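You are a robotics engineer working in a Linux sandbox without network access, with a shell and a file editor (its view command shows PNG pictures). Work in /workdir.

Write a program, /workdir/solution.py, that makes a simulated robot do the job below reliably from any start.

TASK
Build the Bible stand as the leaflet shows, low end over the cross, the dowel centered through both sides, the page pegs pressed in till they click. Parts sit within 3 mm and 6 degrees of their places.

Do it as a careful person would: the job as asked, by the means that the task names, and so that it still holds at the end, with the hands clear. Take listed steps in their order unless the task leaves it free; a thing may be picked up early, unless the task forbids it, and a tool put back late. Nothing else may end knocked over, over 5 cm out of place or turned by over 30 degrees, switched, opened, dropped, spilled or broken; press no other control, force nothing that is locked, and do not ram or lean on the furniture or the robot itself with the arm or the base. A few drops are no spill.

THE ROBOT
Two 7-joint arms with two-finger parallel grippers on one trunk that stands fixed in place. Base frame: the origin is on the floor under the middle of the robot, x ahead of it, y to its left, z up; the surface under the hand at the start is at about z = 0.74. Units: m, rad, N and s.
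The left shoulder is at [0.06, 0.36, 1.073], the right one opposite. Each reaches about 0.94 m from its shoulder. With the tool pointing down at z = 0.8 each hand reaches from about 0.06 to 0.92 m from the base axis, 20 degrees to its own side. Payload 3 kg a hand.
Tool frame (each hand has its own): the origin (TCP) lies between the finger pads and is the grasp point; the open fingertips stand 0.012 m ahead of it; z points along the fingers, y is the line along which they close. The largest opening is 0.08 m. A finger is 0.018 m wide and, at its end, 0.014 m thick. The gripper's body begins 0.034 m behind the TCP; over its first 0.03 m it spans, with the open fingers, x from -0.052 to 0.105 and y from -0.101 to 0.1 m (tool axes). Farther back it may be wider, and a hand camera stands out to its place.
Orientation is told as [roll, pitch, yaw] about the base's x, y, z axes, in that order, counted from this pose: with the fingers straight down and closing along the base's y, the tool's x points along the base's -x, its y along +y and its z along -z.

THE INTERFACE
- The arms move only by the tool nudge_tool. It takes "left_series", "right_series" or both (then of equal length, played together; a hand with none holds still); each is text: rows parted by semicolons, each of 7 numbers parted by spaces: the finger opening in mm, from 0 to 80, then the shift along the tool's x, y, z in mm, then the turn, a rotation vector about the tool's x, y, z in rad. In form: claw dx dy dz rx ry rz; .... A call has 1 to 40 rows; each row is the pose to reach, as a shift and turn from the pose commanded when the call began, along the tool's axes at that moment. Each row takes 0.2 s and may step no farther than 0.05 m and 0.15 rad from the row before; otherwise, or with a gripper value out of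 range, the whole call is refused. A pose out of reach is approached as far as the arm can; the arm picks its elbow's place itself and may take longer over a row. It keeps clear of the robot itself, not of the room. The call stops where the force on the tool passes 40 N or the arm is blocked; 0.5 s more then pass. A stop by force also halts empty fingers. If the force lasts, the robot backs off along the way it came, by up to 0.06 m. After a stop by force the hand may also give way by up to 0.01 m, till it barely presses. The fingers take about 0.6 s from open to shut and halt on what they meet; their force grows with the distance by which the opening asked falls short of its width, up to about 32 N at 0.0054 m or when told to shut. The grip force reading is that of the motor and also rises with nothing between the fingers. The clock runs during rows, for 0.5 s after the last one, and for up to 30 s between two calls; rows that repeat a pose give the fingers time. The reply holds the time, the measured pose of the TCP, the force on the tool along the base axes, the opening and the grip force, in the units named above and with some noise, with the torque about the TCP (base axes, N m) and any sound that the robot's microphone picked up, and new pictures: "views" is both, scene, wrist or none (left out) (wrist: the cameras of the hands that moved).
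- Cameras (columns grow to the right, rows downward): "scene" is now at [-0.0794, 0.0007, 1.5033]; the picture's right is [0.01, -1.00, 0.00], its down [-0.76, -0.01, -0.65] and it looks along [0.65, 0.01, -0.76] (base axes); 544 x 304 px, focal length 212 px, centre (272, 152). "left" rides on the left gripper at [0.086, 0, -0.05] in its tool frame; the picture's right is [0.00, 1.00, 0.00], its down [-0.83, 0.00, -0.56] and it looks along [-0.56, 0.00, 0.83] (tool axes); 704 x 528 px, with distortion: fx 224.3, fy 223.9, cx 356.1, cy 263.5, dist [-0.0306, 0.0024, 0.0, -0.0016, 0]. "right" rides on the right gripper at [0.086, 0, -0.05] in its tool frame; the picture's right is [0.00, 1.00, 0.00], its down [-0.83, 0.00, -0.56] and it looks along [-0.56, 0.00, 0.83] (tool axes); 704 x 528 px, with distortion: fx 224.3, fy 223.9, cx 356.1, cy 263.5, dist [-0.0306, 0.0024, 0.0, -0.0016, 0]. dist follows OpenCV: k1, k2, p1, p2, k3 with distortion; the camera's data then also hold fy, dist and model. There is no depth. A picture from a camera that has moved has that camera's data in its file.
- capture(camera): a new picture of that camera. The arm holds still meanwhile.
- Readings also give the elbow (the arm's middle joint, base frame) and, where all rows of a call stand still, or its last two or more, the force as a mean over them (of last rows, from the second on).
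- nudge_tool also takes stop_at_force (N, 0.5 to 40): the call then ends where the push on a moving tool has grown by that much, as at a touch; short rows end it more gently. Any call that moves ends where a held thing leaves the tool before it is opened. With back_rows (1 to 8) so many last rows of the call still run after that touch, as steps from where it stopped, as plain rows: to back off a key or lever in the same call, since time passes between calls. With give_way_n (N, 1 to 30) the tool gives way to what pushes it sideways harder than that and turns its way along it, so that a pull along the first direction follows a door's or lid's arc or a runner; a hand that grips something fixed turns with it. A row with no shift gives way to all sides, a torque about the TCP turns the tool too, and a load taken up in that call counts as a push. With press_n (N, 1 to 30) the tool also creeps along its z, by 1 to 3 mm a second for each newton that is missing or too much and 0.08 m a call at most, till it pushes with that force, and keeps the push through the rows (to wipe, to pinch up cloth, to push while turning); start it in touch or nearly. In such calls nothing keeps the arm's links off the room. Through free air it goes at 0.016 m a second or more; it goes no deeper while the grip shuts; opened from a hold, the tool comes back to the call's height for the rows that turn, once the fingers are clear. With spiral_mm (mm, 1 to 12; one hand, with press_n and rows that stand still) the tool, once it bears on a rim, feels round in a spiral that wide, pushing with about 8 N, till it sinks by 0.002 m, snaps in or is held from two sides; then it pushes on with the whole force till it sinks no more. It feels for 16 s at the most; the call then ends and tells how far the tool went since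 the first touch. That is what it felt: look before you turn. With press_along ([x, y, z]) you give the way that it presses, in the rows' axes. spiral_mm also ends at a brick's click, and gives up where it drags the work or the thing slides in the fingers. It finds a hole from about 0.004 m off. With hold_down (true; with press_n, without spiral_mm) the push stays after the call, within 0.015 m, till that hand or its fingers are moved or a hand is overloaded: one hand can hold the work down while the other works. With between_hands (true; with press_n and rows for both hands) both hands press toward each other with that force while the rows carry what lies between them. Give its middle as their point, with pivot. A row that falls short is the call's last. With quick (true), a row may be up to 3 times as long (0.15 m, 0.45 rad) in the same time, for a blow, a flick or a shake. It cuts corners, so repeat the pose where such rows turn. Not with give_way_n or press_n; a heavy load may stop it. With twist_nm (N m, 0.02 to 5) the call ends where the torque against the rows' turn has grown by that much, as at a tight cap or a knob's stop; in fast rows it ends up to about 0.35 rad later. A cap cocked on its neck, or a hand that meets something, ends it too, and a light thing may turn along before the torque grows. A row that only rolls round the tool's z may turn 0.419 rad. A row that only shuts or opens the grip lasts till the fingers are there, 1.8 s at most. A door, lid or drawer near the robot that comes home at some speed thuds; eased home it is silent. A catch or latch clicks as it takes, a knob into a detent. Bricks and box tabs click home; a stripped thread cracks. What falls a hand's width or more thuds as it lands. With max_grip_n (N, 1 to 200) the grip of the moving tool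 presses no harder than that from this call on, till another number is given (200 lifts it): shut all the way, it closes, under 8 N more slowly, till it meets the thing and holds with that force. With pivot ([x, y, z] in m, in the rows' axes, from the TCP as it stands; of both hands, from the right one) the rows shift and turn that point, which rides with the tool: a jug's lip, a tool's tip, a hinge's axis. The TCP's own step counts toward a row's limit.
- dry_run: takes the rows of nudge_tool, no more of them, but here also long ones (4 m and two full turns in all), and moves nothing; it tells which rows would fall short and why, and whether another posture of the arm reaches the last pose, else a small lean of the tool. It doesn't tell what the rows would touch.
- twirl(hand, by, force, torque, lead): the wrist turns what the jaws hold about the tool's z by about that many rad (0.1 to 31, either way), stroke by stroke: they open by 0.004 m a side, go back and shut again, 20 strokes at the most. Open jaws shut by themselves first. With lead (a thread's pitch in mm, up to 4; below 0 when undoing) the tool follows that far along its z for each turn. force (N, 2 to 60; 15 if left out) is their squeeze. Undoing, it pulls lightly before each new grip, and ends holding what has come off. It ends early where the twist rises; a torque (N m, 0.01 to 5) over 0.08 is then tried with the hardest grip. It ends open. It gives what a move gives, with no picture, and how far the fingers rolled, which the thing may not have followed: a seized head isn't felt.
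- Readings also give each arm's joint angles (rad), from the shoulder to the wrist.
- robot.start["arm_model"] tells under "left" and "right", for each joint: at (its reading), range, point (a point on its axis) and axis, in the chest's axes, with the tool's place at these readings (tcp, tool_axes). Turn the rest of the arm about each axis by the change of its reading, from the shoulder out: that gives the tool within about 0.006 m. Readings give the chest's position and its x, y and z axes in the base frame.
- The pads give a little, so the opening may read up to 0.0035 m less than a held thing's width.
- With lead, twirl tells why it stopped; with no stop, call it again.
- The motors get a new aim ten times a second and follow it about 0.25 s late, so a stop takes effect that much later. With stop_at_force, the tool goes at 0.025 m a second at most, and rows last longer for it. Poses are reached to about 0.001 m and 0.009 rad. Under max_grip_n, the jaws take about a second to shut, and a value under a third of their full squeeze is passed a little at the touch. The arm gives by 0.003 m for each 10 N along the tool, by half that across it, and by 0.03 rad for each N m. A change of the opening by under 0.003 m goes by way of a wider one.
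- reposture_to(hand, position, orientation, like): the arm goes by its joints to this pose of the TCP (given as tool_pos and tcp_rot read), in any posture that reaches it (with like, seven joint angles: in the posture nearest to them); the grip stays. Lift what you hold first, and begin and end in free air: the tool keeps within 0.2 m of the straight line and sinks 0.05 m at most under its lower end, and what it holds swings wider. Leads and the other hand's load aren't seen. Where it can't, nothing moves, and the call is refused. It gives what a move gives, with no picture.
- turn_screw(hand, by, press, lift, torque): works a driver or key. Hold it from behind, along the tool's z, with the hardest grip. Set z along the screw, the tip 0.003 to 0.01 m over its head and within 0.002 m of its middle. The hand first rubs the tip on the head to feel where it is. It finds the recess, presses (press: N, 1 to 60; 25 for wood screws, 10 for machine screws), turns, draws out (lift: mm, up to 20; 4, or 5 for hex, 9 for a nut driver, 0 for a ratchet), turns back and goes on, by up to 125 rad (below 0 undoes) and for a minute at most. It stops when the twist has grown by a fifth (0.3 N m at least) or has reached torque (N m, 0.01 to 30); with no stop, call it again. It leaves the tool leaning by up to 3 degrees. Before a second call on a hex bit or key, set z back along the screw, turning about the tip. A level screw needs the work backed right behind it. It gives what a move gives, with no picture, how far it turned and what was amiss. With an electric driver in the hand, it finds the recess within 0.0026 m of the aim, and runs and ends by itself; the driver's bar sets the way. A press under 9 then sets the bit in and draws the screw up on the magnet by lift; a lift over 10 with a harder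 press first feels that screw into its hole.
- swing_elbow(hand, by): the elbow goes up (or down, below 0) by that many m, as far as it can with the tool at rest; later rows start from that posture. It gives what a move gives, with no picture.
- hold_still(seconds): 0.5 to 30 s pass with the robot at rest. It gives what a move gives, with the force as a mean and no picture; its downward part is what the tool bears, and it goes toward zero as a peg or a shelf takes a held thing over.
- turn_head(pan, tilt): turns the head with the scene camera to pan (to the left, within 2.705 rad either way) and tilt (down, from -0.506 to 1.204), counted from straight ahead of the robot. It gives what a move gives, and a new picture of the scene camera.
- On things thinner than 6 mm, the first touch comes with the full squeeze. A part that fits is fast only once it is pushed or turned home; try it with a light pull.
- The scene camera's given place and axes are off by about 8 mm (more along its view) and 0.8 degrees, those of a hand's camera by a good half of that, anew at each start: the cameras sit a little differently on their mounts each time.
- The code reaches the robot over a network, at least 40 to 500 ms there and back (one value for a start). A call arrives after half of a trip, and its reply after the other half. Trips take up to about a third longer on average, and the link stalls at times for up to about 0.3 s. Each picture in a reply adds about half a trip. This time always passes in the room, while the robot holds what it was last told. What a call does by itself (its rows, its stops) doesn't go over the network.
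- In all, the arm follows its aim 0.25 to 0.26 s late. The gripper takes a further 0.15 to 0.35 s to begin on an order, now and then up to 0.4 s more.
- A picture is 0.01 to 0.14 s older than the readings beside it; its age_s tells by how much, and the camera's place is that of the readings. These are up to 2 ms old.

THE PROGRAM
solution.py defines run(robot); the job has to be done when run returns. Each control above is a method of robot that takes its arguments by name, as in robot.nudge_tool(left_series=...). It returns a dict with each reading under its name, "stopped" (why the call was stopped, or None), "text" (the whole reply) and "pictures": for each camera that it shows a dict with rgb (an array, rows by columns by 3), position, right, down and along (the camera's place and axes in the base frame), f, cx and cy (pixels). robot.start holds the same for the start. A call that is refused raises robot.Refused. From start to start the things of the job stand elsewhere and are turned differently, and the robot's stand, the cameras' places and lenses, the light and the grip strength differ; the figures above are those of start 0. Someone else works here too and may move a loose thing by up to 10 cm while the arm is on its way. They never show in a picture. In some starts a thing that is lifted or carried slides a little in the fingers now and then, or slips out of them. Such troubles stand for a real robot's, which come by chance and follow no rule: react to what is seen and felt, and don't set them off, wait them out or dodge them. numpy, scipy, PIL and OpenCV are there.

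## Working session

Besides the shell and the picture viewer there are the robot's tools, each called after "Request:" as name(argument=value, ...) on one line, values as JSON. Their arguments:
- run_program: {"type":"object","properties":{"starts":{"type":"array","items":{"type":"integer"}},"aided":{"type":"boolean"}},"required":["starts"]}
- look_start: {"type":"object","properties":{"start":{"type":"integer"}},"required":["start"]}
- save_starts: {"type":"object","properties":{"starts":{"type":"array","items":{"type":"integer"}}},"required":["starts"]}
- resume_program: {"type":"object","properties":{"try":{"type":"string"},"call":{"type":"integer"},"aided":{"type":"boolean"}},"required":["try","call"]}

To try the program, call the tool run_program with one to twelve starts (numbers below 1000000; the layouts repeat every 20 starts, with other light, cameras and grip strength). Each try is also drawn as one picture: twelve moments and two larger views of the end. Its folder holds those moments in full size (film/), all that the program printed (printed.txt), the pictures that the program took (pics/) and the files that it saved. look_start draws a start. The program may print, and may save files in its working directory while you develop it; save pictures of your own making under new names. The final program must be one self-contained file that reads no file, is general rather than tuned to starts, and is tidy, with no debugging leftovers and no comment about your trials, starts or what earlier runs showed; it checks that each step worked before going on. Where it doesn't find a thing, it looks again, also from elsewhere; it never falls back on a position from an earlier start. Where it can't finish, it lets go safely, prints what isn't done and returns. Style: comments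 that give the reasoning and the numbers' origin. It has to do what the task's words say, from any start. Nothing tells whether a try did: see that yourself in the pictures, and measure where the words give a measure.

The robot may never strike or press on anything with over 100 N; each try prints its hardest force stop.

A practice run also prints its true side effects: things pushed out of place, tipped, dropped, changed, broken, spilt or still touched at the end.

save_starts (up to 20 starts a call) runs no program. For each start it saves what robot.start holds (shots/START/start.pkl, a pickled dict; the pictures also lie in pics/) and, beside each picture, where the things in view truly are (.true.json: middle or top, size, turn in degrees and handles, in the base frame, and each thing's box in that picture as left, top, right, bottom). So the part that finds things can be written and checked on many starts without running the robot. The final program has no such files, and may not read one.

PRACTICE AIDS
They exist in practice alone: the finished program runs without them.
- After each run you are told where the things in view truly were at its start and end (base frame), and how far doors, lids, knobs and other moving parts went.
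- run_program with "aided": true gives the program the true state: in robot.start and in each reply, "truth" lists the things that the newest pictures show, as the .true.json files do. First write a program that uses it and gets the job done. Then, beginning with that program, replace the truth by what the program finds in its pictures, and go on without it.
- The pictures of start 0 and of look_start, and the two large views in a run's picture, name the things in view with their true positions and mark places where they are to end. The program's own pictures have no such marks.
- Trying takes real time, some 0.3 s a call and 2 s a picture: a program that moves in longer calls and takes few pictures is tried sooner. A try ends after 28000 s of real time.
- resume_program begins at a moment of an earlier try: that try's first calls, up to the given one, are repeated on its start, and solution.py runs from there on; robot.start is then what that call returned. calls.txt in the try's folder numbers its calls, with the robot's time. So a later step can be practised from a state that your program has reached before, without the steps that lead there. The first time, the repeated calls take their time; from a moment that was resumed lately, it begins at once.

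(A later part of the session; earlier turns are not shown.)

Request:
run_program(starts=[8,9,10,11,12,13,14,15,16,17,18,19], aided=true)

```text
start 8: the program ran to its end; ended at 916 s after 465 calls; force stops 3, the hardest at 49 N; side effects: none; picture: runs/019_start8/film.png
truly, at the start (base frame, m): stand plinth middle [0.565, -0.057, 0.751], turned -99.0 degrees; sloped stand side middle [0.542, -0.221, 0.815], turned -107.0 degrees; sloped stand side middle [0.531, -0.257, 0.815], turned -107.0 degrees; notched rail middle [0.542, 0.086, 0.76], turned 0.0 degrees; notched rail middle [0.513, 0.228, 0.755], turned 176.0 degrees; notched rail middle [0.542, 0.154, 0.76], turned 0.0 degrees; book ledge middle [0.542, 0.188, 0.772], turned 0.0 degrees; long dowel middle [0.404, -0.018, 0.757], turned -91.0 degrees; page peg middle [0.396, -0.262, 0.757], turned 90.0 degrees; page peg middle [0.642, -0.336, 0.757], turned 149.0 degrees; rail holder middle [0.542, 0.137, 0.746], turned 0.0 degrees; side holder middle [0.536, -0.239, 0.748], turned -17.0 degrees; orange highlighter barrel middle [0.515, -0.483, 0.783], turned -78.0 degrees; purple highlighter barrel middle [0.573, -0.483, 0.783], turned -84.0 degrees; green highlighter barrel middle [0.457, -0.483, 0.783], turned -99.0 degrees; blue highlighter barrel middle [0.631, -0.483, 0.783], turned -87.0 degrees
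truly, at the end (base frame, m): stand plinth middle [0.565, -0.057, 0.751], turned -99.0 degrees; sloped stand side middle [0.552, -0.12, 0.766], turned -96.0 degrees; sloped stand side middle [0.598, -0.298, 0.81], turned -55.0 degrees; notched rail middle [0.542, 0.086, 0.76], turned 0.0 degrees; notched rail middle [0.513, 0.228, 0.755], turned 176.0 degrees; notched rail middle [0.542, 0.154, 0.76], turned 0.0 degrees; book ledge middle [0.542, 0.188, 0.772], turned 0.0 degrees; long dowel middle [0.404, -0.018, 0.757], turned -91.0 degrees; page peg middle [0.396, -0.262, 0.757], turned 90.0 degrees; page peg middle [0.642, -0.336, 0.757], turned 149.0 degrees; side holder middle [0.536, -0.239, 0.748], turned -17.0 degrees; green highlighter barrel middle [0.457, -0.483, 0.783], turned -99.0 degrees; orange highlighter barrel middle [0.515, -0.483, 0.783], turned -78.0 degrees; purple highlighter barrel middle [0.573, -0.483, 0.783], turned -84.0 degrees; dowel rest middle [0.403, -0.076, 0.748], turned -91.0 degrees; blue highlighter barrel middle [0.631, -0.483, 0.783], turned -87.0 degrees
truly, parts that move: light switch rocker turns from -7 (shut) to 7 (open) degrees: 7 at the start, 7 to 7 on the way, 7 at the end
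#45 At the right side: the side slipped out of the fingers.
#97 At the right side: the right hand met something while lining up.
#98 put_down
#195 SURVEY ERROR 7.6
#216 At the right side: the left arm was stopped: stopped in row 17 (right hand): the force on the tool passed its limit at 49 N (the readings are from after the stop) (hand on the other arm); the commanded pose is now the measured one.
#328 At the right side: the left arm was stopped: stopped in row 17 (left hand): the force on the tool passed its limit at 40 N (the readings are from after the stop) (hand on the other arm); the commanded pose is now the measured one.
#421 SURVEY ERROR 276.9
#462 At the right side: the left arm was stopped: stopped in row 17 (left hand): the force on the tool passed its limit at 40 N (the readings are from after the stop) (hand on the other arm); the commanded pose is now the measured one.
#465 Not done: right side, left side, dowel, low rail, middle rail, top rail, ledge, right peg, left peg.
#465 BAD 52.1 139.4 205.2 150.6 170.9 199.1 240.5 219.0 290.8 t=916 wall 2292 cpu 694 pics 160

start 9: the program ran to its end; ended at 1171 s after 567 calls; force stops 0; side effects: none; picture: runs/019_start9/film.png
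truly, at the start (base frame, m): stand plinth middle [0.516, -0.009, 0.751], turned -94.0 degrees; sloped stand side middle [0.497, -0.168, 0.815], turned -96.0 degrees; sloped stand side middle [0.493, -0.206, 0.815], turned -96.0 degrees; notched rail middle [0.536, 0.203, 0.76], turned -5.0 degrees; notched rail middle [0.539, 0.237, 0.76], turned -5.0 degrees; notched rail middle [0.542, 0.27, 0.76], turned -5.0 degrees; book ledge middle [0.545, 0.304, 0.772], turned -5.0 degrees; long dowel middle [0.387, 0.072, 0.757], turned -90.0 degrees; page peg middle [0.558, 0.148, 0.757], turned 50.0 degrees; page peg middle [0.333, 0.147, 0.757], turned -125.0 degrees; rail holder middle [0.541, 0.254, 0.746], turned -5.0 degrees; bible stand leaflet middle [0.716, -0.074, 0.873], turned -89.0 degrees; side holder middle [0.495, -0.187, 0.748], turned -6.0 degrees; dowel rest middle [0.387, 0.015, 0.748], turned -90.0 degrees; purple highlighter barrel middle [0.523, -0.383, 0.783], turned -84.0 degrees; blue highlighter barrel middle [0.581, -0.383, 0.783], turned -87.0 degrees
truly, at the end (base frame, m): stand plinth middle [0.516, -0.008, 0.751], turned -93.0 degrees; sloped stand side middle [0.513, -0.073, 0.818], turned -93.0 degrees; sloped stand side middle [0.521, 0.057, 0.818], turned -93.0 degrees; notched rail middle [0.499, -0.006, 0.815], turned 87.0 degrees; notched rail middle [0.537, -0.009, 0.838], turned -93.0 degrees; notched rail middle [0.574, -0.011, 0.861], turned 87.0 degrees; book ledge middle [0.459, -0.004, 0.803], turned -93.0 degrees; long dowel middle [0.553, -0.01, 0.795], turned -93.0 degrees; page peg middle [0.457, -0.044, 0.838], turned 116.0 degrees; page peg middle [0.461, 0.036, 0.838], turned -132.0 degrees; green highlighter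 barrel middle [0.407, -0.383, 0.783], turned -99.0 degrees; blue ink cartridge middle [0.412, -0.495, 0.782], turned -90.0 degrees; orange highlighter barrel middle [0.465, -0.383, 0.783], turned -78.0 degrees; purple ink cartridge middle [0.412, -0.537, 0.782], turned -90.0 degrees; purple highlighter barrel middle [0.523, -0.383, 0.783], turned -84.0 degrees; orange ink cartridge middle [0.412, -0.579, 0.782], turned -90.0 degrees
#272 hand_over
#413 At the left peg: the peg is not where it was.
#469 At the left peg: the peg is not where it was.
#567 The stand is built.
#567 GOOD 0.8 1.2 1.2 1.4 1.1 0.7 1.1 1.7 1.4 t=1171 wall 1959 cpu 237 pics 173

start 10: the program ran to its end; ended at 918 s after 531 calls; force stops 0; side effects: none; picture: runs/019_start10/film.png
truly, at the start (base frame, m): stand plinth middle [0.633, -0.007, 0.751], turned -87.0 degrees; sloped stand side middle [0.617, -0.209, 0.815], turned -74.0 degrees; sloped stand side middle [0.628, -0.245, 0.815], turned -74.0 degrees; notched rail middle [0.614, 0.137, 0.76], turned 6.0 degrees; notched rail middle [0.611, 0.17, 0.76], turned 6.0 degrees; notched rail middle [0.607, 0.204, 0.76], turned 6.0 degrees; book ledge middle [0.604, 0.238, 0.772], turned 6.0 degrees; long dowel middle [0.483, -0.037, 0.757], turned -94.0 degrees; page peg middle [0.558, -0.135, 0.757], turned -136.0 degrees; page peg middle [0.667, -0.135, 0.757], turned -98.0 degrees; rail holder middle [0.609, 0.187, 0.746], turned 6.0 degrees; dowel rest middle [0.48, -0.095, 0.748], turned -94.0 degrees; green highlighter barrel middle [0.507, -0.433, 0.783], turned -99.0 degrees; side holder middle [0.622, -0.227, 0.748], turned 16.0 degrees; orange highlighter barrel middle [0.565, -0.433, 0.783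], turned -78.0 degrees; purple highlighter barrel middle [0.623, -0.433, 0.783], turned -84.0 degrees
truly, at the end (base frame, m): stand plinth middle [0.632, 0.011, 0.751], turned -83.0 degrees; sloped stand side middle [0.641, -0.053, 0.818], turned -83.0 degrees; sloped stand side middle [0.625, 0.076, 0.818], turned -83.0 degrees; notched rail middle [0.615, 0.009, 0.815], turned -83.0 degrees; notched rail middle [0.653, 0.014, 0.838], turned -83.0 degrees; notched rail middle [0.69, 0.018, 0.861], turned -83.0 degrees; book ledge middle [0.575, 0.004, 0.803], turned -83.0 degrees; long dowel middle [0.668, 0.016, 0.795], turned -83.0 degrees; page peg middle [0.58, -0.035, 0.838], turned 157.0 degrees; page peg middle [0.57, 0.044, 0.838], turned -157.0 degrees; green highlighter barrel middle [0.507, -0.433, 0.783], turned -99.0 degrees; blue ink cartridge middle [0.512, -0.545, 0.782], turned -90.0 degrees; orange highlighter barrel middle [0.565, -0.433, 0.783], turned -78.0 degrees; purple ink cartridge middle [0.512, -0.587, 0.782], turned -90.0 degrees; purple highlighter barrel middle [0.623, -0.433, 0.783], turned -84.0 degrees; orange ink cartridge middle [0.512, -0.629, 0.782], turned -90.0 degrees
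truly, parts that move: light switch rocker turns from -7 (shut) to 7 (open) degrees: 7 at the start, 7 to 7 on the way, 7 at the end
#192 At the dowel: the dowel does not go into its hole.
#531 The stand is built.
#531 GOOD 1.0 1.2 0.8 0.9 1.3 0.8 0.6 1.5 1.3 t=918 wall 1586 cpu 162 pics 162

start 11: the program ran to its end; ended at 753 s after 435 calls; force stops 0; side effects: none; picture: runs/019_start11/film.png
truly, at the start (base frame, m): stand plinth middle [0.62, -0.106, 0.751], turned -82.0 degrees; sloped stand side middle [0.625, -0.269, 0.815], turned -79.0 degrees; sloped stand side middle [0.632, -0.306, 0.815], turned -79.0 degrees; notched rail middle [0.608, 0.106, 0.76], turned -2.0 degrees; notched rail middle [0.609, 0.14, 0.76], turned -2.0 degrees; notched rail middle [0.61, 0.174, 0.76], turned -2.0 degrees; book ledge middle [0.612, 0.208, 0.772], turned -2.0 degrees; long dowel middle [0.479, -0.05, 0.757], turned -100.0 degrees; page peg middle [0.432, 0.104, 0.757], turned 43.0 degrees; page peg middle [0.5, -0.265, 0.757], turned -129.0 degrees; rail holder middle [0.61, 0.157, 0.746], turned -2.0 degrees; side holder middle [0.628, -0.287, 0.748], turned 11.0 degrees; dowel rest middle [0.469, -0.107, 0.748], turned -100.0 degrees; orange highlighter barrel middle [0.565, -0.483, 0.783], turned -78.0 degrees; purple highlighter barrel middle [0.623, -0.483, 0.783], turned -84.0 degrees; green highlighter barrel middle [0.507, -0.483, 0.783], turned -99.0 degrees
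truly, at the end (base frame, m): stand plinth middle [0.62, -0.106, 0.751], turned -82.0 degrees; sloped stand side middle [0.629, -0.17, 0.818], turned -82.0 degrees; sloped stand side middle [0.611, -0.041, 0.818], turned -82.0 degrees; notched rail middle [0.602, -0.108, 0.815], turned -82.0 degrees; notched rail middle [0.64, -0.103, 0.838], turned 98.0 degrees; notched rail middle [0.677, -0.098, 0.861], turned 98.0 degrees; book ledge middle [0.562, -0.114, 0.803], turned -82.0 degrees; long dowel middle [0.656, -0.1, 0.795], turned -82.0 degrees; page peg middle [0.557, -0.074, 0.838], turned 44.0 degrees; page peg middle [0.568, -0.154, 0.838], turned -132.0 degrees; green highlighter barrel middle [0.507, -0.483, 0.783], turned -99.0 degrees; orange highlighter barrel middle [0.565, -0.483, 0.783], turned -78.0 degrees; blue ink cartridge middle [0.512, -0.595, 0.782], turned -90.0 degrees; purple highlighter barrel middle [0.623, -0.483, 0.783], turned -84.0 degrees; purple ink cartridge middle [0.512, -0.637, 0.782], turned -90.0 degrees; orange ink cartridge middle [0.512, -0.679, 0.782], turned -90.0 degrees
truly, parts that move: light switch rocker turns from -7 (shut) to 7 (open) degrees: 7 at the start, 7 to 7 on the way, 7 at the end
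#435 The stand is built.
#435 GOOD 0.4 0.7 1.1 0.6 0.5 0.7 0.6 1.1 1.2 t=753 wall 1283 cpu 109 pics 131

start 12: the program ran to its end; ended at 1641 s after 716 calls; force stops 0; side effects: none; picture: runs/019_start12/film.png
truly, at the start (base frame, m): stand plinth middle [0.482, 0.023, 0.751], turned -93.0 degrees; sloped stand side middle [0.449, -0.19, 0.815], turned -84.0 degrees; sloped stand side middle [0.453, -0.227, 0.815], turned -84.0 degrees; notched rail middle [0.49, 0.183, 0.76], turned -1.0 degrees; notched rail middle [0.473, 0.332, 0.755], turned -4.0 degrees; notched rail middle [0.491, 0.251, 0.76], turned -1.0 degrees; book ledge middle [0.492, 0.285, 0.772], turned -1.0 degrees; long dowel middle [0.338, 0.082, 0.757], turned -90.0 degrees; bible stand leaflet middle [0.691, -0.05, 0.873], turned -90.0 degrees; rail holder middle [0.491, 0.234, 0.746], turned -1.0 degrees; side holder middle [0.451, -0.208, 0.748], turned 6.0 degrees; blue highlighter barrel middle [0.531, -0.383, 0.783], turned -87.0 degrees; door lever middle [0.822, 0.512, 1.021], turned to -0.0 degrees (shut 0.0, open 40.0); purple highlighter barrel middle [0.473, -0.383, 0.783], turned -84.0 degrees; orange highlighter barrel middle [0.415, -0.383, 0.783], turned -78.0 degrees; green highlighter barrel middle [0.357, -0.383, 0.783], turned -99.0 degrees
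truly, at the end (base frame, m): stand plinth middle [0.482, 0.024, 0.751], turned -92.0 degrees; sloped stand side middle [0.479, -0.041, 0.818], turned -92.0 degrees; sloped stand side middle [0.485, 0.089, 0.818], turned -92.0 degrees; notched rail middle [0.464, 0.026, 0.815], turned -93.0 degrees; notched rail middle [0.54, 0.022, 0.861], turned -92.0 degrees; notched rail middle [0.502, 0.023, 0.838], turned -93.0 degrees; book ledge middle [0.477, 0.323, 0.752], turned 7.0 degrees; long dowel middle [0.518, 0.022, 0.795], turned -92.0 degrees; page peg middle [0.276, -0.026, 0.757], turned 167.0 degrees; page peg middle [0.268, 0.147, 0.757], turned -56.0 degrees; orange highlighter barrel middle [0.415, -0.383, 0.783], turned -78.0 degrees; green highlighter barrel middle [0.357, -0.383, 0.783], turned -99.0 degrees; blue ink cartridge middle [0.362, -0.495, 0.782], turned -90.0 degrees; purple highlighter barrel middle [0.473, -0.383, 0.783], turned -84.0 degrees; purple ink cartridge middle [0.362, -0.537, 0.782], turned -90.0 degrees; blue highlighter barrel middle [0.531, -0.383, 0.783], turned -87.0 degrees
truly, parts that move: door lever turns from 0 (shut) to 40 (open) degrees: -0 at the start, -0 to -0 on the way, -0 at the end; light switch rocker turns from -7 (shut) to 7 (open) degrees: 7 at the start, 7 to 7 on the way, 7 at the end
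#80 At the left side: the side is not where it was.
#81 put_down
#353 At the ledge: the ledge slipped out of the fingers.
#446 At the ledge: no ledge is to be seen.
#536 At the ledge: no ledge is to be seen.
#626 At the ledge: no ledge is to be seen.
#716 At the ledge: no ledge is to be seen.
#716 Not done: ledge, right peg, left peg.
#716 BAD 0.1 0.1 0.6 1.2 0.4 0.9 305.2 167.1 193.6 t=1641 wall 3222 cpu 941 pics 280

start 13: the program ran to its end; ended at 796 s after 488 calls; force stops 0; side effects: none; picture: runs/019_start13/film.png
truly, at the start (base frame, m): stand plinth middle [0.489, 0.004, 0.751], turned -90.0 degrees; sloped stand side middle [0.454, -0.236, 0.815], turned -74.0 degrees; sloped stand side middle [0.465, -0.272, 0.815], turned -74.0 degrees; notched rail middle [0.453, 0.149, 0.76], turned 0.0 degrees; notched rail middle [0.453, 0.183, 0.76], turned 0.0 degrees; notched rail middle [0.453, 0.217, 0.76], turned 0.0 degrees; book ledge middle [0.453, 0.251, 0.772], turned 0.0 degrees; long dowel middle [0.359, 0.03, 0.757], turned -95.0 degrees; page peg middle [0.457, -0.152, 0.757], turned 162.0 degrees; rail holder middle [0.453, 0.2, 0.746], turned 0.0 degrees; side holder middle [0.459, -0.254, 0.748], turned 16.0 degrees; bible stand leaflet middle [0.686, -0.013, 0.873], turned -89.0 degrees; blue highlighter barrel middle [0.531, -0.433, 0.783], turned -87.0 degrees; purple highlighter barrel middle [0.473, -0.433, 0.783], turned -84.0 degrees; orange highlighter barrel middle [0.415, -0.433, 0.783], turned -78.0 degrees; dowel rest middle [0.353, -0.027, 0.748], turned -95.0 degrees
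truly, at the end (base frame, m): stand plinth middle [0.489, 0.006, 0.751], turned -90.0 degrees; sloped stand side middle [0.49, -0.059, 0.818], turned -90.0 degrees; sloped stand side middle [0.489, 0.071, 0.818], turned -90.0 degrees; notched rail middle [0.472, 0.006, 0.815], turned -89.0 degrees; notched rail middle [0.51, 0.006, 0.838], turned 91.0 degrees; notched rail middle [0.547, 0.006, 0.861], turned 91.0 degrees; book ledge middle [0.431, 0.006, 0.803], turned -90.0 degrees; long dowel middle [0.526, 0.006, 0.795], turned -90.0 degrees; page peg middle [0.432, -0.034, 0.838], turned 106.0 degrees; page peg middle [0.431, 0.046, 0.838], turned -38.0 degrees; orange highlighter barrel middle [0.415, -0.433, 0.783], turned -78.0 degrees; green highlighter barrel middle [0.357, -0.433, 0.783], turned -99.0 degrees; purple highlighter barrel middle [0.473, -0.433, 0.783], turned -84.0 degrees; blue ink cartridge middle [0.362, -0.545, 0.782], turned -90.0 degrees; blue highlighter barrel middle [0.531, -0.433, 0.783], turned -87.0 degrees; purple ink cartridge middle [0.362, -0.587, 0.782], turned -90.0 degrees
truly, parts that move: door lever turns from 0 (shut) to 40 (open) degrees: -0 at the start, -0 to -0 on the way, -0 at the end; light switch rocker turns from -7 (shut) to 7 (open) degrees: 7 at the start, 7 to 7 on the way, 7 at the end
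#286 At the middle rail: the rail is not where it was.
#488 The stand is built.
#488 GOOD 0.4 0.6 1.2 1.0 1.1 0.8 0.5 1.3 1.2 t=796 wall 1536 cpu 185 pics 149

start 14: the program ran to its end; ended at 1010 s after 509 calls; force stops 3, the hardest at 40 N; side effects: none; picture: runs/019_start14/film.png
truly, at the start (base frame, m): stand plinth middle [0.527, 0.035, 0.751], turned -88.0 degrees; sloped stand side middle [0.493, -0.167, 0.815], turned -98.0 degrees; sloped stand side middle [0.488, -0.205, 0.815], turned -98.0 degrees; notched rail middle [0.474, 0.204, 0.76], turned 2.0 degrees; notched rail middle [0.472, 0.238, 0.76], turned 2.0 degrees; notched rail middle [0.471, 0.272, 0.76], turned 2.0 degrees; book ledge middle [0.469, 0.306, 0.772], turned 2.0 degrees; long dowel middle [0.386, 0.062, 0.757], turned -102.0 degrees; page peg middle [0.518, -0.111, 0.757], turned 176.0 degrees; blue highlighter barrel middle [0.581, -0.383, 0.783], turned -87.0 degrees; purple highlighter barrel middle [0.523, -0.383, 0.783], turned -84.0 degrees; side holder middle [0.49, -0.186, 0.748], turned -8.0 degrees; orange highlighter barrel middle [0.465, -0.383, 0.783], turned -78.0 degrees; bible stand leaflet middle [0.739, -0.007, 0.873], turned -90.0 degrees; green highlighter barrel middle [0.407, -0.383, 0.783], turned -99.0 degrees; rail holder middle [0.471, 0.255, 0.746], turned 2.0 degrees
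truly, at the end (base frame, m): stand plinth middle [0.528, 0.036, 0.751], turned -87.0 degrees; sloped stand side middle [0.532, -0.029, 0.818], turned -87.0 degrees; sloped stand side middle [0.525, 0.101, 0.818], turned -87.0 degrees; notched rail middle [0.51, 0.036, 0.815], turned -87.0 degrees; notched rail middle [0.548, 0.037, 0.838], turned -87.0 degrees; notched rail middle [0.586, 0.039, 0.861], turned -87.0 degrees; book ledge middle [0.471, 0.033, 0.803], turned -87.0 degrees; long dowel middle [0.564, 0.039, 0.795], turned -87.0 degrees; page peg middle [0.473, -0.007, 0.838], turned 114.0 degrees; page peg middle [0.403, 0.012, 0.747], turned 114.0 degrees; side holder middle [0.49, -0.186, 0.748], turned -8.0 degrees; orange highlighter barrel middle [0.465, -0.383, 0.783], turned -78.0 degrees; green highlighter barrel middle [0.407, -0.383, 0.783], turned -99.0 degrees; purple highlighter barrel middle [0.523, -0.383, 0.783], turned -84.0 degrees; blue highlighter barrel middle [0.581, -0.383, 0.783], turned -87.0 degrees; dowel rest middle [0.374, 0.006, 0.748], turned -102.0 degrees
#360 At the left peg: the right arm does not reach where it should.
#360 put_down
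#395 SURVEY ERROR 7.8
#396 At the left peg: there is no room to take a peg.
#428 At the left peg: there is no room to take a peg.
#459 SURVEY ERROR 2.8
#466 At the left peg: the left arm was stopped: stopped in row 4 (left hand): the force on the tool passed its limit at 40 N (the readings are from after the stop); the commanded pose is now the measured one.
#499 SURVEY ERROR 2.6
#506 At the left peg: the left arm was stopped: stopped in row 4 (left hand): the force on the tool passed its limit at 40 N (the readings are from after the stop); the commanded pose is now the measured one.
#509 Not done: left peg.
#509 BAD 0.7 0.3 1.3 0.9 0.4 0.6 1.0 1.4 79.1 t=1010 wall 1744 cpu 251 pics 168

start 15: the program ran to its end; ended at 1038 s after 521 calls; force stops 0; side effects: none; picture: runs/019_start15/film.png
truly, at the start (base frame, m): stand plinth middle [0.491, 0.033, 0.751], turned -94.0 degrees; sloped stand side middle [0.46, -0.122, 0.815], turned -95.0 degrees; sloped stand side middle [0.457, -0.159, 0.815], turned -95.0 degrees; notched rail middle [0.279, 0.023, 0.755], turned 89.0 degrees; notched rail middle [0.45, 0.22, 0.76], turned 1.0 degrees; notched rail middle [0.449, 0.254, 0.76], turned 1.0 degrees; book ledge middle [0.448, 0.288, 0.772], turned 1.0 degrees; long dowel middle [0.351, 0.091, 0.757], turned -88.0 degrees; page peg middle [0.29, 0.186, 0.757], turned -74.0 degrees; page peg middle [0.511, -0.212, 0.757], turned -30.0 degrees; side holder middle [0.458, -0.14, 0.748], turned -5.0 degrees; bible stand leaflet middle [0.689, 0.013, 0.873], turned -90.0 degrees; dowel rest middle [0.353, 0.033, 0.748], turned -88.0 degrees; door lever middle [0.822, 0.512, 1.021], turned to -0.0 degrees (shut 0.0, open 40.0); rail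 holder middle [0.449, 0.237, 0.746], turned 1.0 degrees; purple highlighter barrel middle [0.473, -0.383, 0.783], turned -84.0 degrees
truly, at the end (base frame, m): stand plinth middle [0.492, 0.034, 0.751], turned -93.0 degrees; sloped stand side middle [0.488, -0.031, 0.818], turned -93.0 degrees; sloped stand side middle [0.495, 0.099, 0.818], turned -93.0 degrees; notched rail middle [0.512, 0.033, 0.838], turned 87.0 degrees; notched rail middle [0.474, 0.035, 0.815], turned -93.0 degrees; notched rail middle [0.55, 0.031, 0.861], turned -93.0 degrees; book ledge middle [0.434, 0.037, 0.803], turned -93.0 degrees; long dowel middle [0.528, 0.031, 0.795], turned -93.0 degrees; page peg middle [0.436, 0.077, 0.838], turned -77.0 degrees; page peg middle [0.432, -0.003, 0.838], turned -5.0 degrees; orange highlighter barrel middle [0.415, -0.383, 0.783], turned -78.0 degrees; green highlighter barrel middle [0.357, -0.383, 0.783], turned -99.0 degrees; blue ink cartridge middle [0.362, -0.495, 0.782], turned -90.0 degrees; purple highlighter barrel middle [0.473, -0.383, 0.783], turned -84.0 degrees; purple ink cartridge middle [0.362, -0.537, 0.782], turned -90.0 degrees; blue highlighter barrel middle [0.531, -0.383, 0.783], turned -87.0 degrees
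truly, parts that move: door lever turns from 0 (shut) to 40 (open) degrees: -0 at the start, -0 to -0 on the way, -0 at the end
#75 At the left side: the left arm was stopped: stopped in row 14 (right hand): the held thing left the tool; the commanded pose is now the measured one.
#76 put_down
#77 At the left side: the side slipped out of the fingers.
#285 At the middle rail: the rail slipped out of the fingers.
#521 The stand is built.
#521 GOOD 0.3 0.7 1.1 0.2 0.4 0.7 0.4 1.1 1.2 t=1038 wall 2257 cpu 408 pics 154

start 16: the program ran to its end; ended at 1023 s after 592 calls; force stops 0; side effects: none; picture: runs/019_start16/film.png
truly, at the start (base frame, m): stand plinth middle [0.535, 0.062, 0.751], turned -83.0 degrees; sloped stand side middle [0.49, -0.091, 0.815], turned -91.0 degrees; sloped stand side middle [0.489, -0.129, 0.815], turned -91.0 degrees; notched rail middle [0.452, 0.255, 0.76], turned -2.0 degrees; notched rail middle [0.337, 0.106, 0.755], turned -97.0 degrees; notched rail middle [0.455, 0.323, 0.76], turned -2.0 degrees; book ledge middle [0.456, 0.357, 0.772], turned -2.0 degrees; long dowel middle [0.387, 0.129, 0.757], turned -88.0 degrees; page peg middle [0.63, -0.137, 0.757], turned -149.0 degrees; page peg middle [0.4, -0.17, 0.757], turned -143.0 degrees; side holder middle [0.489, -0.11, 0.748], turned -1.0 degrees; rail holder middle [0.454, 0.306, 0.746], turned -2.0 degrees; bible stand leaflet middle [0.743, 0.137, 0.873], turned -90.0 degrees; door lever middle [0.872, 0.562, 1.021], turned to -0.0 degrees (shut 0.0, open 40.0); blue highlighter barrel middle [0.581, -0.333, 0.783], turned -87.0 degrees; purple highlighter barrel middle [0.523, -0.333, 0.783], turned -84.0 degrees
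truly, at the end (base frame, m): stand plinth middle [0.536, 0.062, 0.751], turned -83.0 degrees; sloped stand side middle [0.543, -0.003, 0.818], turned -84.0 degrees; sloped stand side middle [0.529, 0.127, 0.818], turned -84.0 degrees; notched rail middle [0.556, 0.064, 0.838], turned 96.0 degrees; notched rail middle [0.518, 0.06, 0.815], turned -84.0 degrees; notched rail middle [0.593, 0.068, 0.861], turned -84.0 degrees; book ledge middle [0.478, 0.056, 0.803], turned -84.0 degrees; long dowel middle [0.572, 0.065, 0.795], turned -84.0 degrees; page peg middle [0.483, 0.016, 0.838], turned -133.0 degrees; page peg middle [0.474, 0.096, 0.838], turned -140.0 degrees; blue ink cartridge middle [0.412, -0.445, 0.782], turned -90.0 degrees; purple ink cartridge middle [0.412, -0.487, 0.782], turned -90.0 degrees; green highlighter barrel middle [0.407, -0.333, 0.783], turned -99.0 degrees; orange ink cartridge middle [0.412, -0.529, 0.782], turned -90.0 degrees; orange highlighter barrel middle [0.465, -0.333, 0.783], turned -78.0 degrees; green ink cartridge middle [0.412, -0.571, 0.782], turned -90.0 degrees
truly, parts that move: door lever turns from 0 (shut) to 40 (open) degrees: -0 at the start, -0 to -0 on the way, -0 at the end
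#324 At the middle rail: the middle rail does not go in.
#325 put_down
#592 The stand is built.
#592 GOOD 0.4 0.4 1.1 0.2 0.5 0.9 0.5 1.1 1.2 t=1023 wall 1735 cpu 154 pics 162

start 17: the program ran to its end; ended at 1239 s after 848 calls; force stops 0; side effects: none; picture: runs/019_start17/film.png
truly, at the start (base frame, m): stand plinth middle [0.542, -0.005, 0.751], turned -92.0 degrees; sloped stand side middle [0.421, -0.179, 0.815], turned -68.0 degrees; sloped stand side middle [0.436, -0.215, 0.815], turned -68.0 degrees; notched rail middle [0.523, 0.139, 0.76], turned 7.0 degrees; notched rail middle [0.519, 0.173, 0.76], turned 7.0 degrees; notched rail middle [0.514, 0.207, 0.76], turned 7.0 degrees; book ledge middle [0.51, 0.241, 0.772], turned 7.0 degrees; long dowel middle [0.357, 0.09, 0.757], turned -85.0 degrees; page peg middle [0.418, 0.048, 0.757], turned 81.0 degrees; rail holder middle [0.516, 0.19, 0.746], turned 7.0 degrees; blue highlighter barrel middle [0.581, -0.383, 0.783], turned -87.0 degrees; purple highlighter barrel middle [0.523, -0.383, 0.783], turned -84.0 degrees; side holder middle [0.429, -0.197, 0.748], turned 22.0 degrees; orange highlighter barrel middle [0.465, -0.383, 0.783], turned -78.0 degrees; door lever middle [0.872, 0.512, 1.021], turned to -0.0 degrees (shut 0.0, open 40.0); green highlighter barrel middle [0.407, -0.383, 0.783], turned -99.0 degrees
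truly, at the end (base frame, m): stand plinth middle [0.542, -0.004, 0.751], turned -91.0 degrees; sloped stand side middle [0.541, -0.069, 0.818], turned -91.0 degrees; sloped stand side middle [0.544, 0.061, 0.818], turned -91.0 degrees; notched rail middle [0.524, -0.003, 0.815], turned -91.0 degrees; notched rail middle [0.6, -0.006, 0.861], turned 89.0 degrees; notched rail middle [0.562, -0.004, 0.838], turned 89.0 degrees; book ledge middle [0.484, -0.003, 0.803], turned -91.0 degrees; long dowel middle [0.578, -0.006, 0.795], turned -91.0 degrees; page peg middle [0.483, -0.043, 0.838], turned 88.0 degrees; page peg middle [0.485, 0.037, 0.838], turned -100.0 degrees; green highlighter barrel middle [0.407, -0.383, 0.783], turned -99.0 degrees; blue ink cartridge middle [0.412, -0.495, 0.782], turned -90.0 degrees; orange highlighter barrel middle [0.465, -0.383, 0.783], turned -78.0 degrees; purple ink cartridge middle [0.412, -0.537, 0.782], turned -90.0 degrees; purple highlighter barrel middle [0.523, -0.383, 0.783], turned -84.0 degrees; orange ink cartridge middle [0.412, -0.579, 0.782], turned -90.0 degrees
truly, parts that move: door lever turns from 0 (shut) to 40 (open) degrees: -0 at the start, -0 to -0 on the way, -0 at the end; light switch rocker turns from -7 (shut) to 7 (open) degrees: 7 at the start, 7 to 7 on the way, 7 at the end
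#264 At the dowel: the dowel does not go into its hole.
#298 SURVEY ERROR 6.7
#570 At the middle rail: the middle rail does not go in.
#571 put_down
#645 At the top rail: the left arm does not reach where it should.
#848 The stand is built.
#848 GOOD 0.3 0.7 1.4 0.7 0.6 1.0 0.3 1.1 1.1 t=1239 wall 2246 cpu 255 pics 230

start 18: the program ran to its end; ended at 982 s after 618 calls; force stops 0; side effects: none; picture: runs/019_start18/film.png
truly, at the start (base frame, m): stand plinth middle [0.491, -0.13, 0.751], turned -86.0 degrees; sloped stand side middle [0.492, -0.317, 0.815], turned -84.0 degrees; sloped stand side middle [0.496, -0.355, 0.815], turned -84.0 degrees; notched rail middle [0.475, 0.047, 0.76], turned 9.0 degrees; notched rail middle [0.47, 0.081, 0.76], turned 9.0 degrees; notched rail middle [0.465, 0.114, 0.76], turned 9.0 degrees; book ledge middle [0.46, 0.148, 0.772], turned 9.0 degrees; long dowel middle [0.307, -0.118, 0.757], turned -88.0 degrees; page peg middle [0.316, 0.044, 0.757], turned -170.0 degrees; page peg middle [0.388, -0.307, 0.757], turned -73.0 degrees; rail holder middle [0.467, 0.098, 0.746], turned 9.0 degrees; side holder middle [0.494, -0.336, 0.748], turned 6.0 degrees; bible stand leaflet middle [0.697, -0.183, 0.873], turned -91.0 degrees; blue highlighter barrel middle [0.531, -0.533, 0.783], turned -87.0 degrees; purple highlighter barrel middle [0.473, -0.533, 0.783], turned -84.0 degrees; door lever middle [0.822, 0.362, 1.021], turned to -0.0 degrees (shut 0.0, open 40.0)
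truly, at the end (base frame, m): stand plinth middle [0.491, -0.128, 0.751], turned -86.0 degrees; sloped stand side middle [0.496, -0.193, 0.818], turned -86.0 degrees; sloped stand side middle [0.486, -0.063, 0.818], turned -86.0 degrees; notched rail middle [0.473, -0.13, 0.815], turned 94.0 degrees; notched rail middle [0.511, -0.127, 0.838], turned -86.0 degrees; notched rail middle [0.549, -0.124, 0.861], turned 94.0 degrees; book ledge middle [0.433, -0.133, 0.803], turned -86.0 degrees; long dowel middle [0.527, -0.126, 0.795], turned 94.0 degrees; page peg middle [0.43, -0.093, 0.838], turned -174.0 degrees; page peg middle [0.436, -0.173, 0.838], turned -63.0 degrees; orange highlighter barrel middle [0.415, -0.533, 0.783], turned -78.0 degrees; green highlighter barrel middle [0.357, -0.533, 0.783], turned -99.0 degrees; purple highlighter barrel middle [0.473, -0.533, 0.783], turned -84.0 degrees; blue highlighter barrel middle [0.531, -0.533, 0.783], turned -87.0 degrees; side holder middle [0.494, -0.336, 0.748], turned 6.0 degrees; blue ink cartridge middle [0.362, -0.645, 0.782], turned -90.0 degrees
truly, parts that move: door lever turns from 0 (shut) to 40 (open) degrees: -0 at the start, -0 to -0 on the way, -0 at the end; light switch rocker turns from -7 (shut) to 7 (open) degrees: 7 at the start, 7 to 7 on the way, 7 at the end
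#110 hand_over
#110 At the dowel: the dowel cannot be set in as it is held.
#110 put_down
#331 At the middle rail: the rail slipped out of the fingers.
#372 hand_over
#618 The stand is built.
#618 GOOD 0.2 0.2 0.9 0.7 0.7 0.8 0.6 1.3 1.1 t=982 wall 1867 cpu 270 pics 176

start 19: the program ran to its end; ended at 1148 s after 494 calls; force stops 0; side effects: none; picture: runs/019_start19/film.png
truly, at the start (base frame, m): stand plinth middle [0.585, 0.08, 0.751], turned -90.0 degrees; sloped stand side middle [0.582, -0.099, 0.815], turned -98.0 degrees; sloped stand side middle [0.577, -0.137, 0.815], turned -98.0 degrees; notched rail middle [0.542, 0.235, 0.76], turned -2.0 degrees; notched rail middle [0.543, 0.269, 0.76], turned -2.0 degrees; notched rail middle [0.544, 0.303, 0.76], turned -2.0 degrees; book ledge middle [0.545, 0.337, 0.772], turned -2.0 degrees; long dowel middle [0.407, 0.058, 0.757], turned -83.0 degrees; page peg middle [0.637, -0.048, 0.757], turned 54.0 degrees; page peg middle [0.417, 0.262, 0.757], turned 8.0 degrees; bible stand leaflet middle [0.797, 0.025, 0.873], turned -89.0 degrees; rail holder middle [0.544, 0.286, 0.746], turned -2.0 degrees; side holder middle [0.58, -0.118, 0.748], turned -8.0 degrees; light switch rocker middle [0.883, 0.15, 1.193], turned to 7.0 degrees (shut -7.0, open 7.0); blue highlighter barrel middle [0.631, -0.333, 0.783], turned -87.0 degrees; purple highlighter barrel middle [0.573, -0.333, 0.783], turned -84.0 degrees
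truly, at the end (base frame, m): stand plinth middle [0.586, 0.081, 0.751], turned -89.0 degrees; sloped stand side middle [0.586, 0.016, 0.818], turned -89.0 degrees; sloped stand side middle [0.585, 0.146, 0.818], turned -89.0 degrees; notched rail middle [0.568, 0.08, 0.815], turned -89.0 degrees; notched rail middle [0.605, 0.081, 0.838], turned -89.0 degrees; notched rail middle [0.644, 0.082, 0.861], turned -89.0 degrees; book ledge middle [0.528, 0.079, 0.803], turned -89.0 degrees; long dowel middle [0.622, 0.081, 0.795], turned -89.0 degrees; page peg middle [0.527, 0.119, 0.838], turned -41.0 degrees; page peg middle [0.528, 0.039, 0.838], turned 11.0 degrees; blue ink cartridge middle [0.462, -0.445, 0.782], turned -90.0 degrees; purple ink cartridge middle [0.462, -0.487, 0.782], turned -90.0 degrees; green highlighter barrel middle [0.457, -0.333, 0.783], turned -99.0 degrees; orange ink cartridge middle [0.462, -0.529, 0.782], turned -90.0 degrees; orange highlighter barrel middle [0.515, -0.333, 0.783], turned -78.0 degrees; green ink cartridge middle [0.462, -0.571, 0.782], turned -90.0 degrees
truly, parts that move: light switch rocker turns from -7 (shut) to 7 (open) degrees: 7 at the start, 7 to 7 on the way, 7 at the end
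#393 At the left peg: the fingers do not get to the peg.
#494 The stand is built.
#494 GOOD 0.6 0.4 0.6 0.8 1.1 0.7 1.5 1.8 1.9 t=1147 wall 1959 cpu 280 pics 150
```

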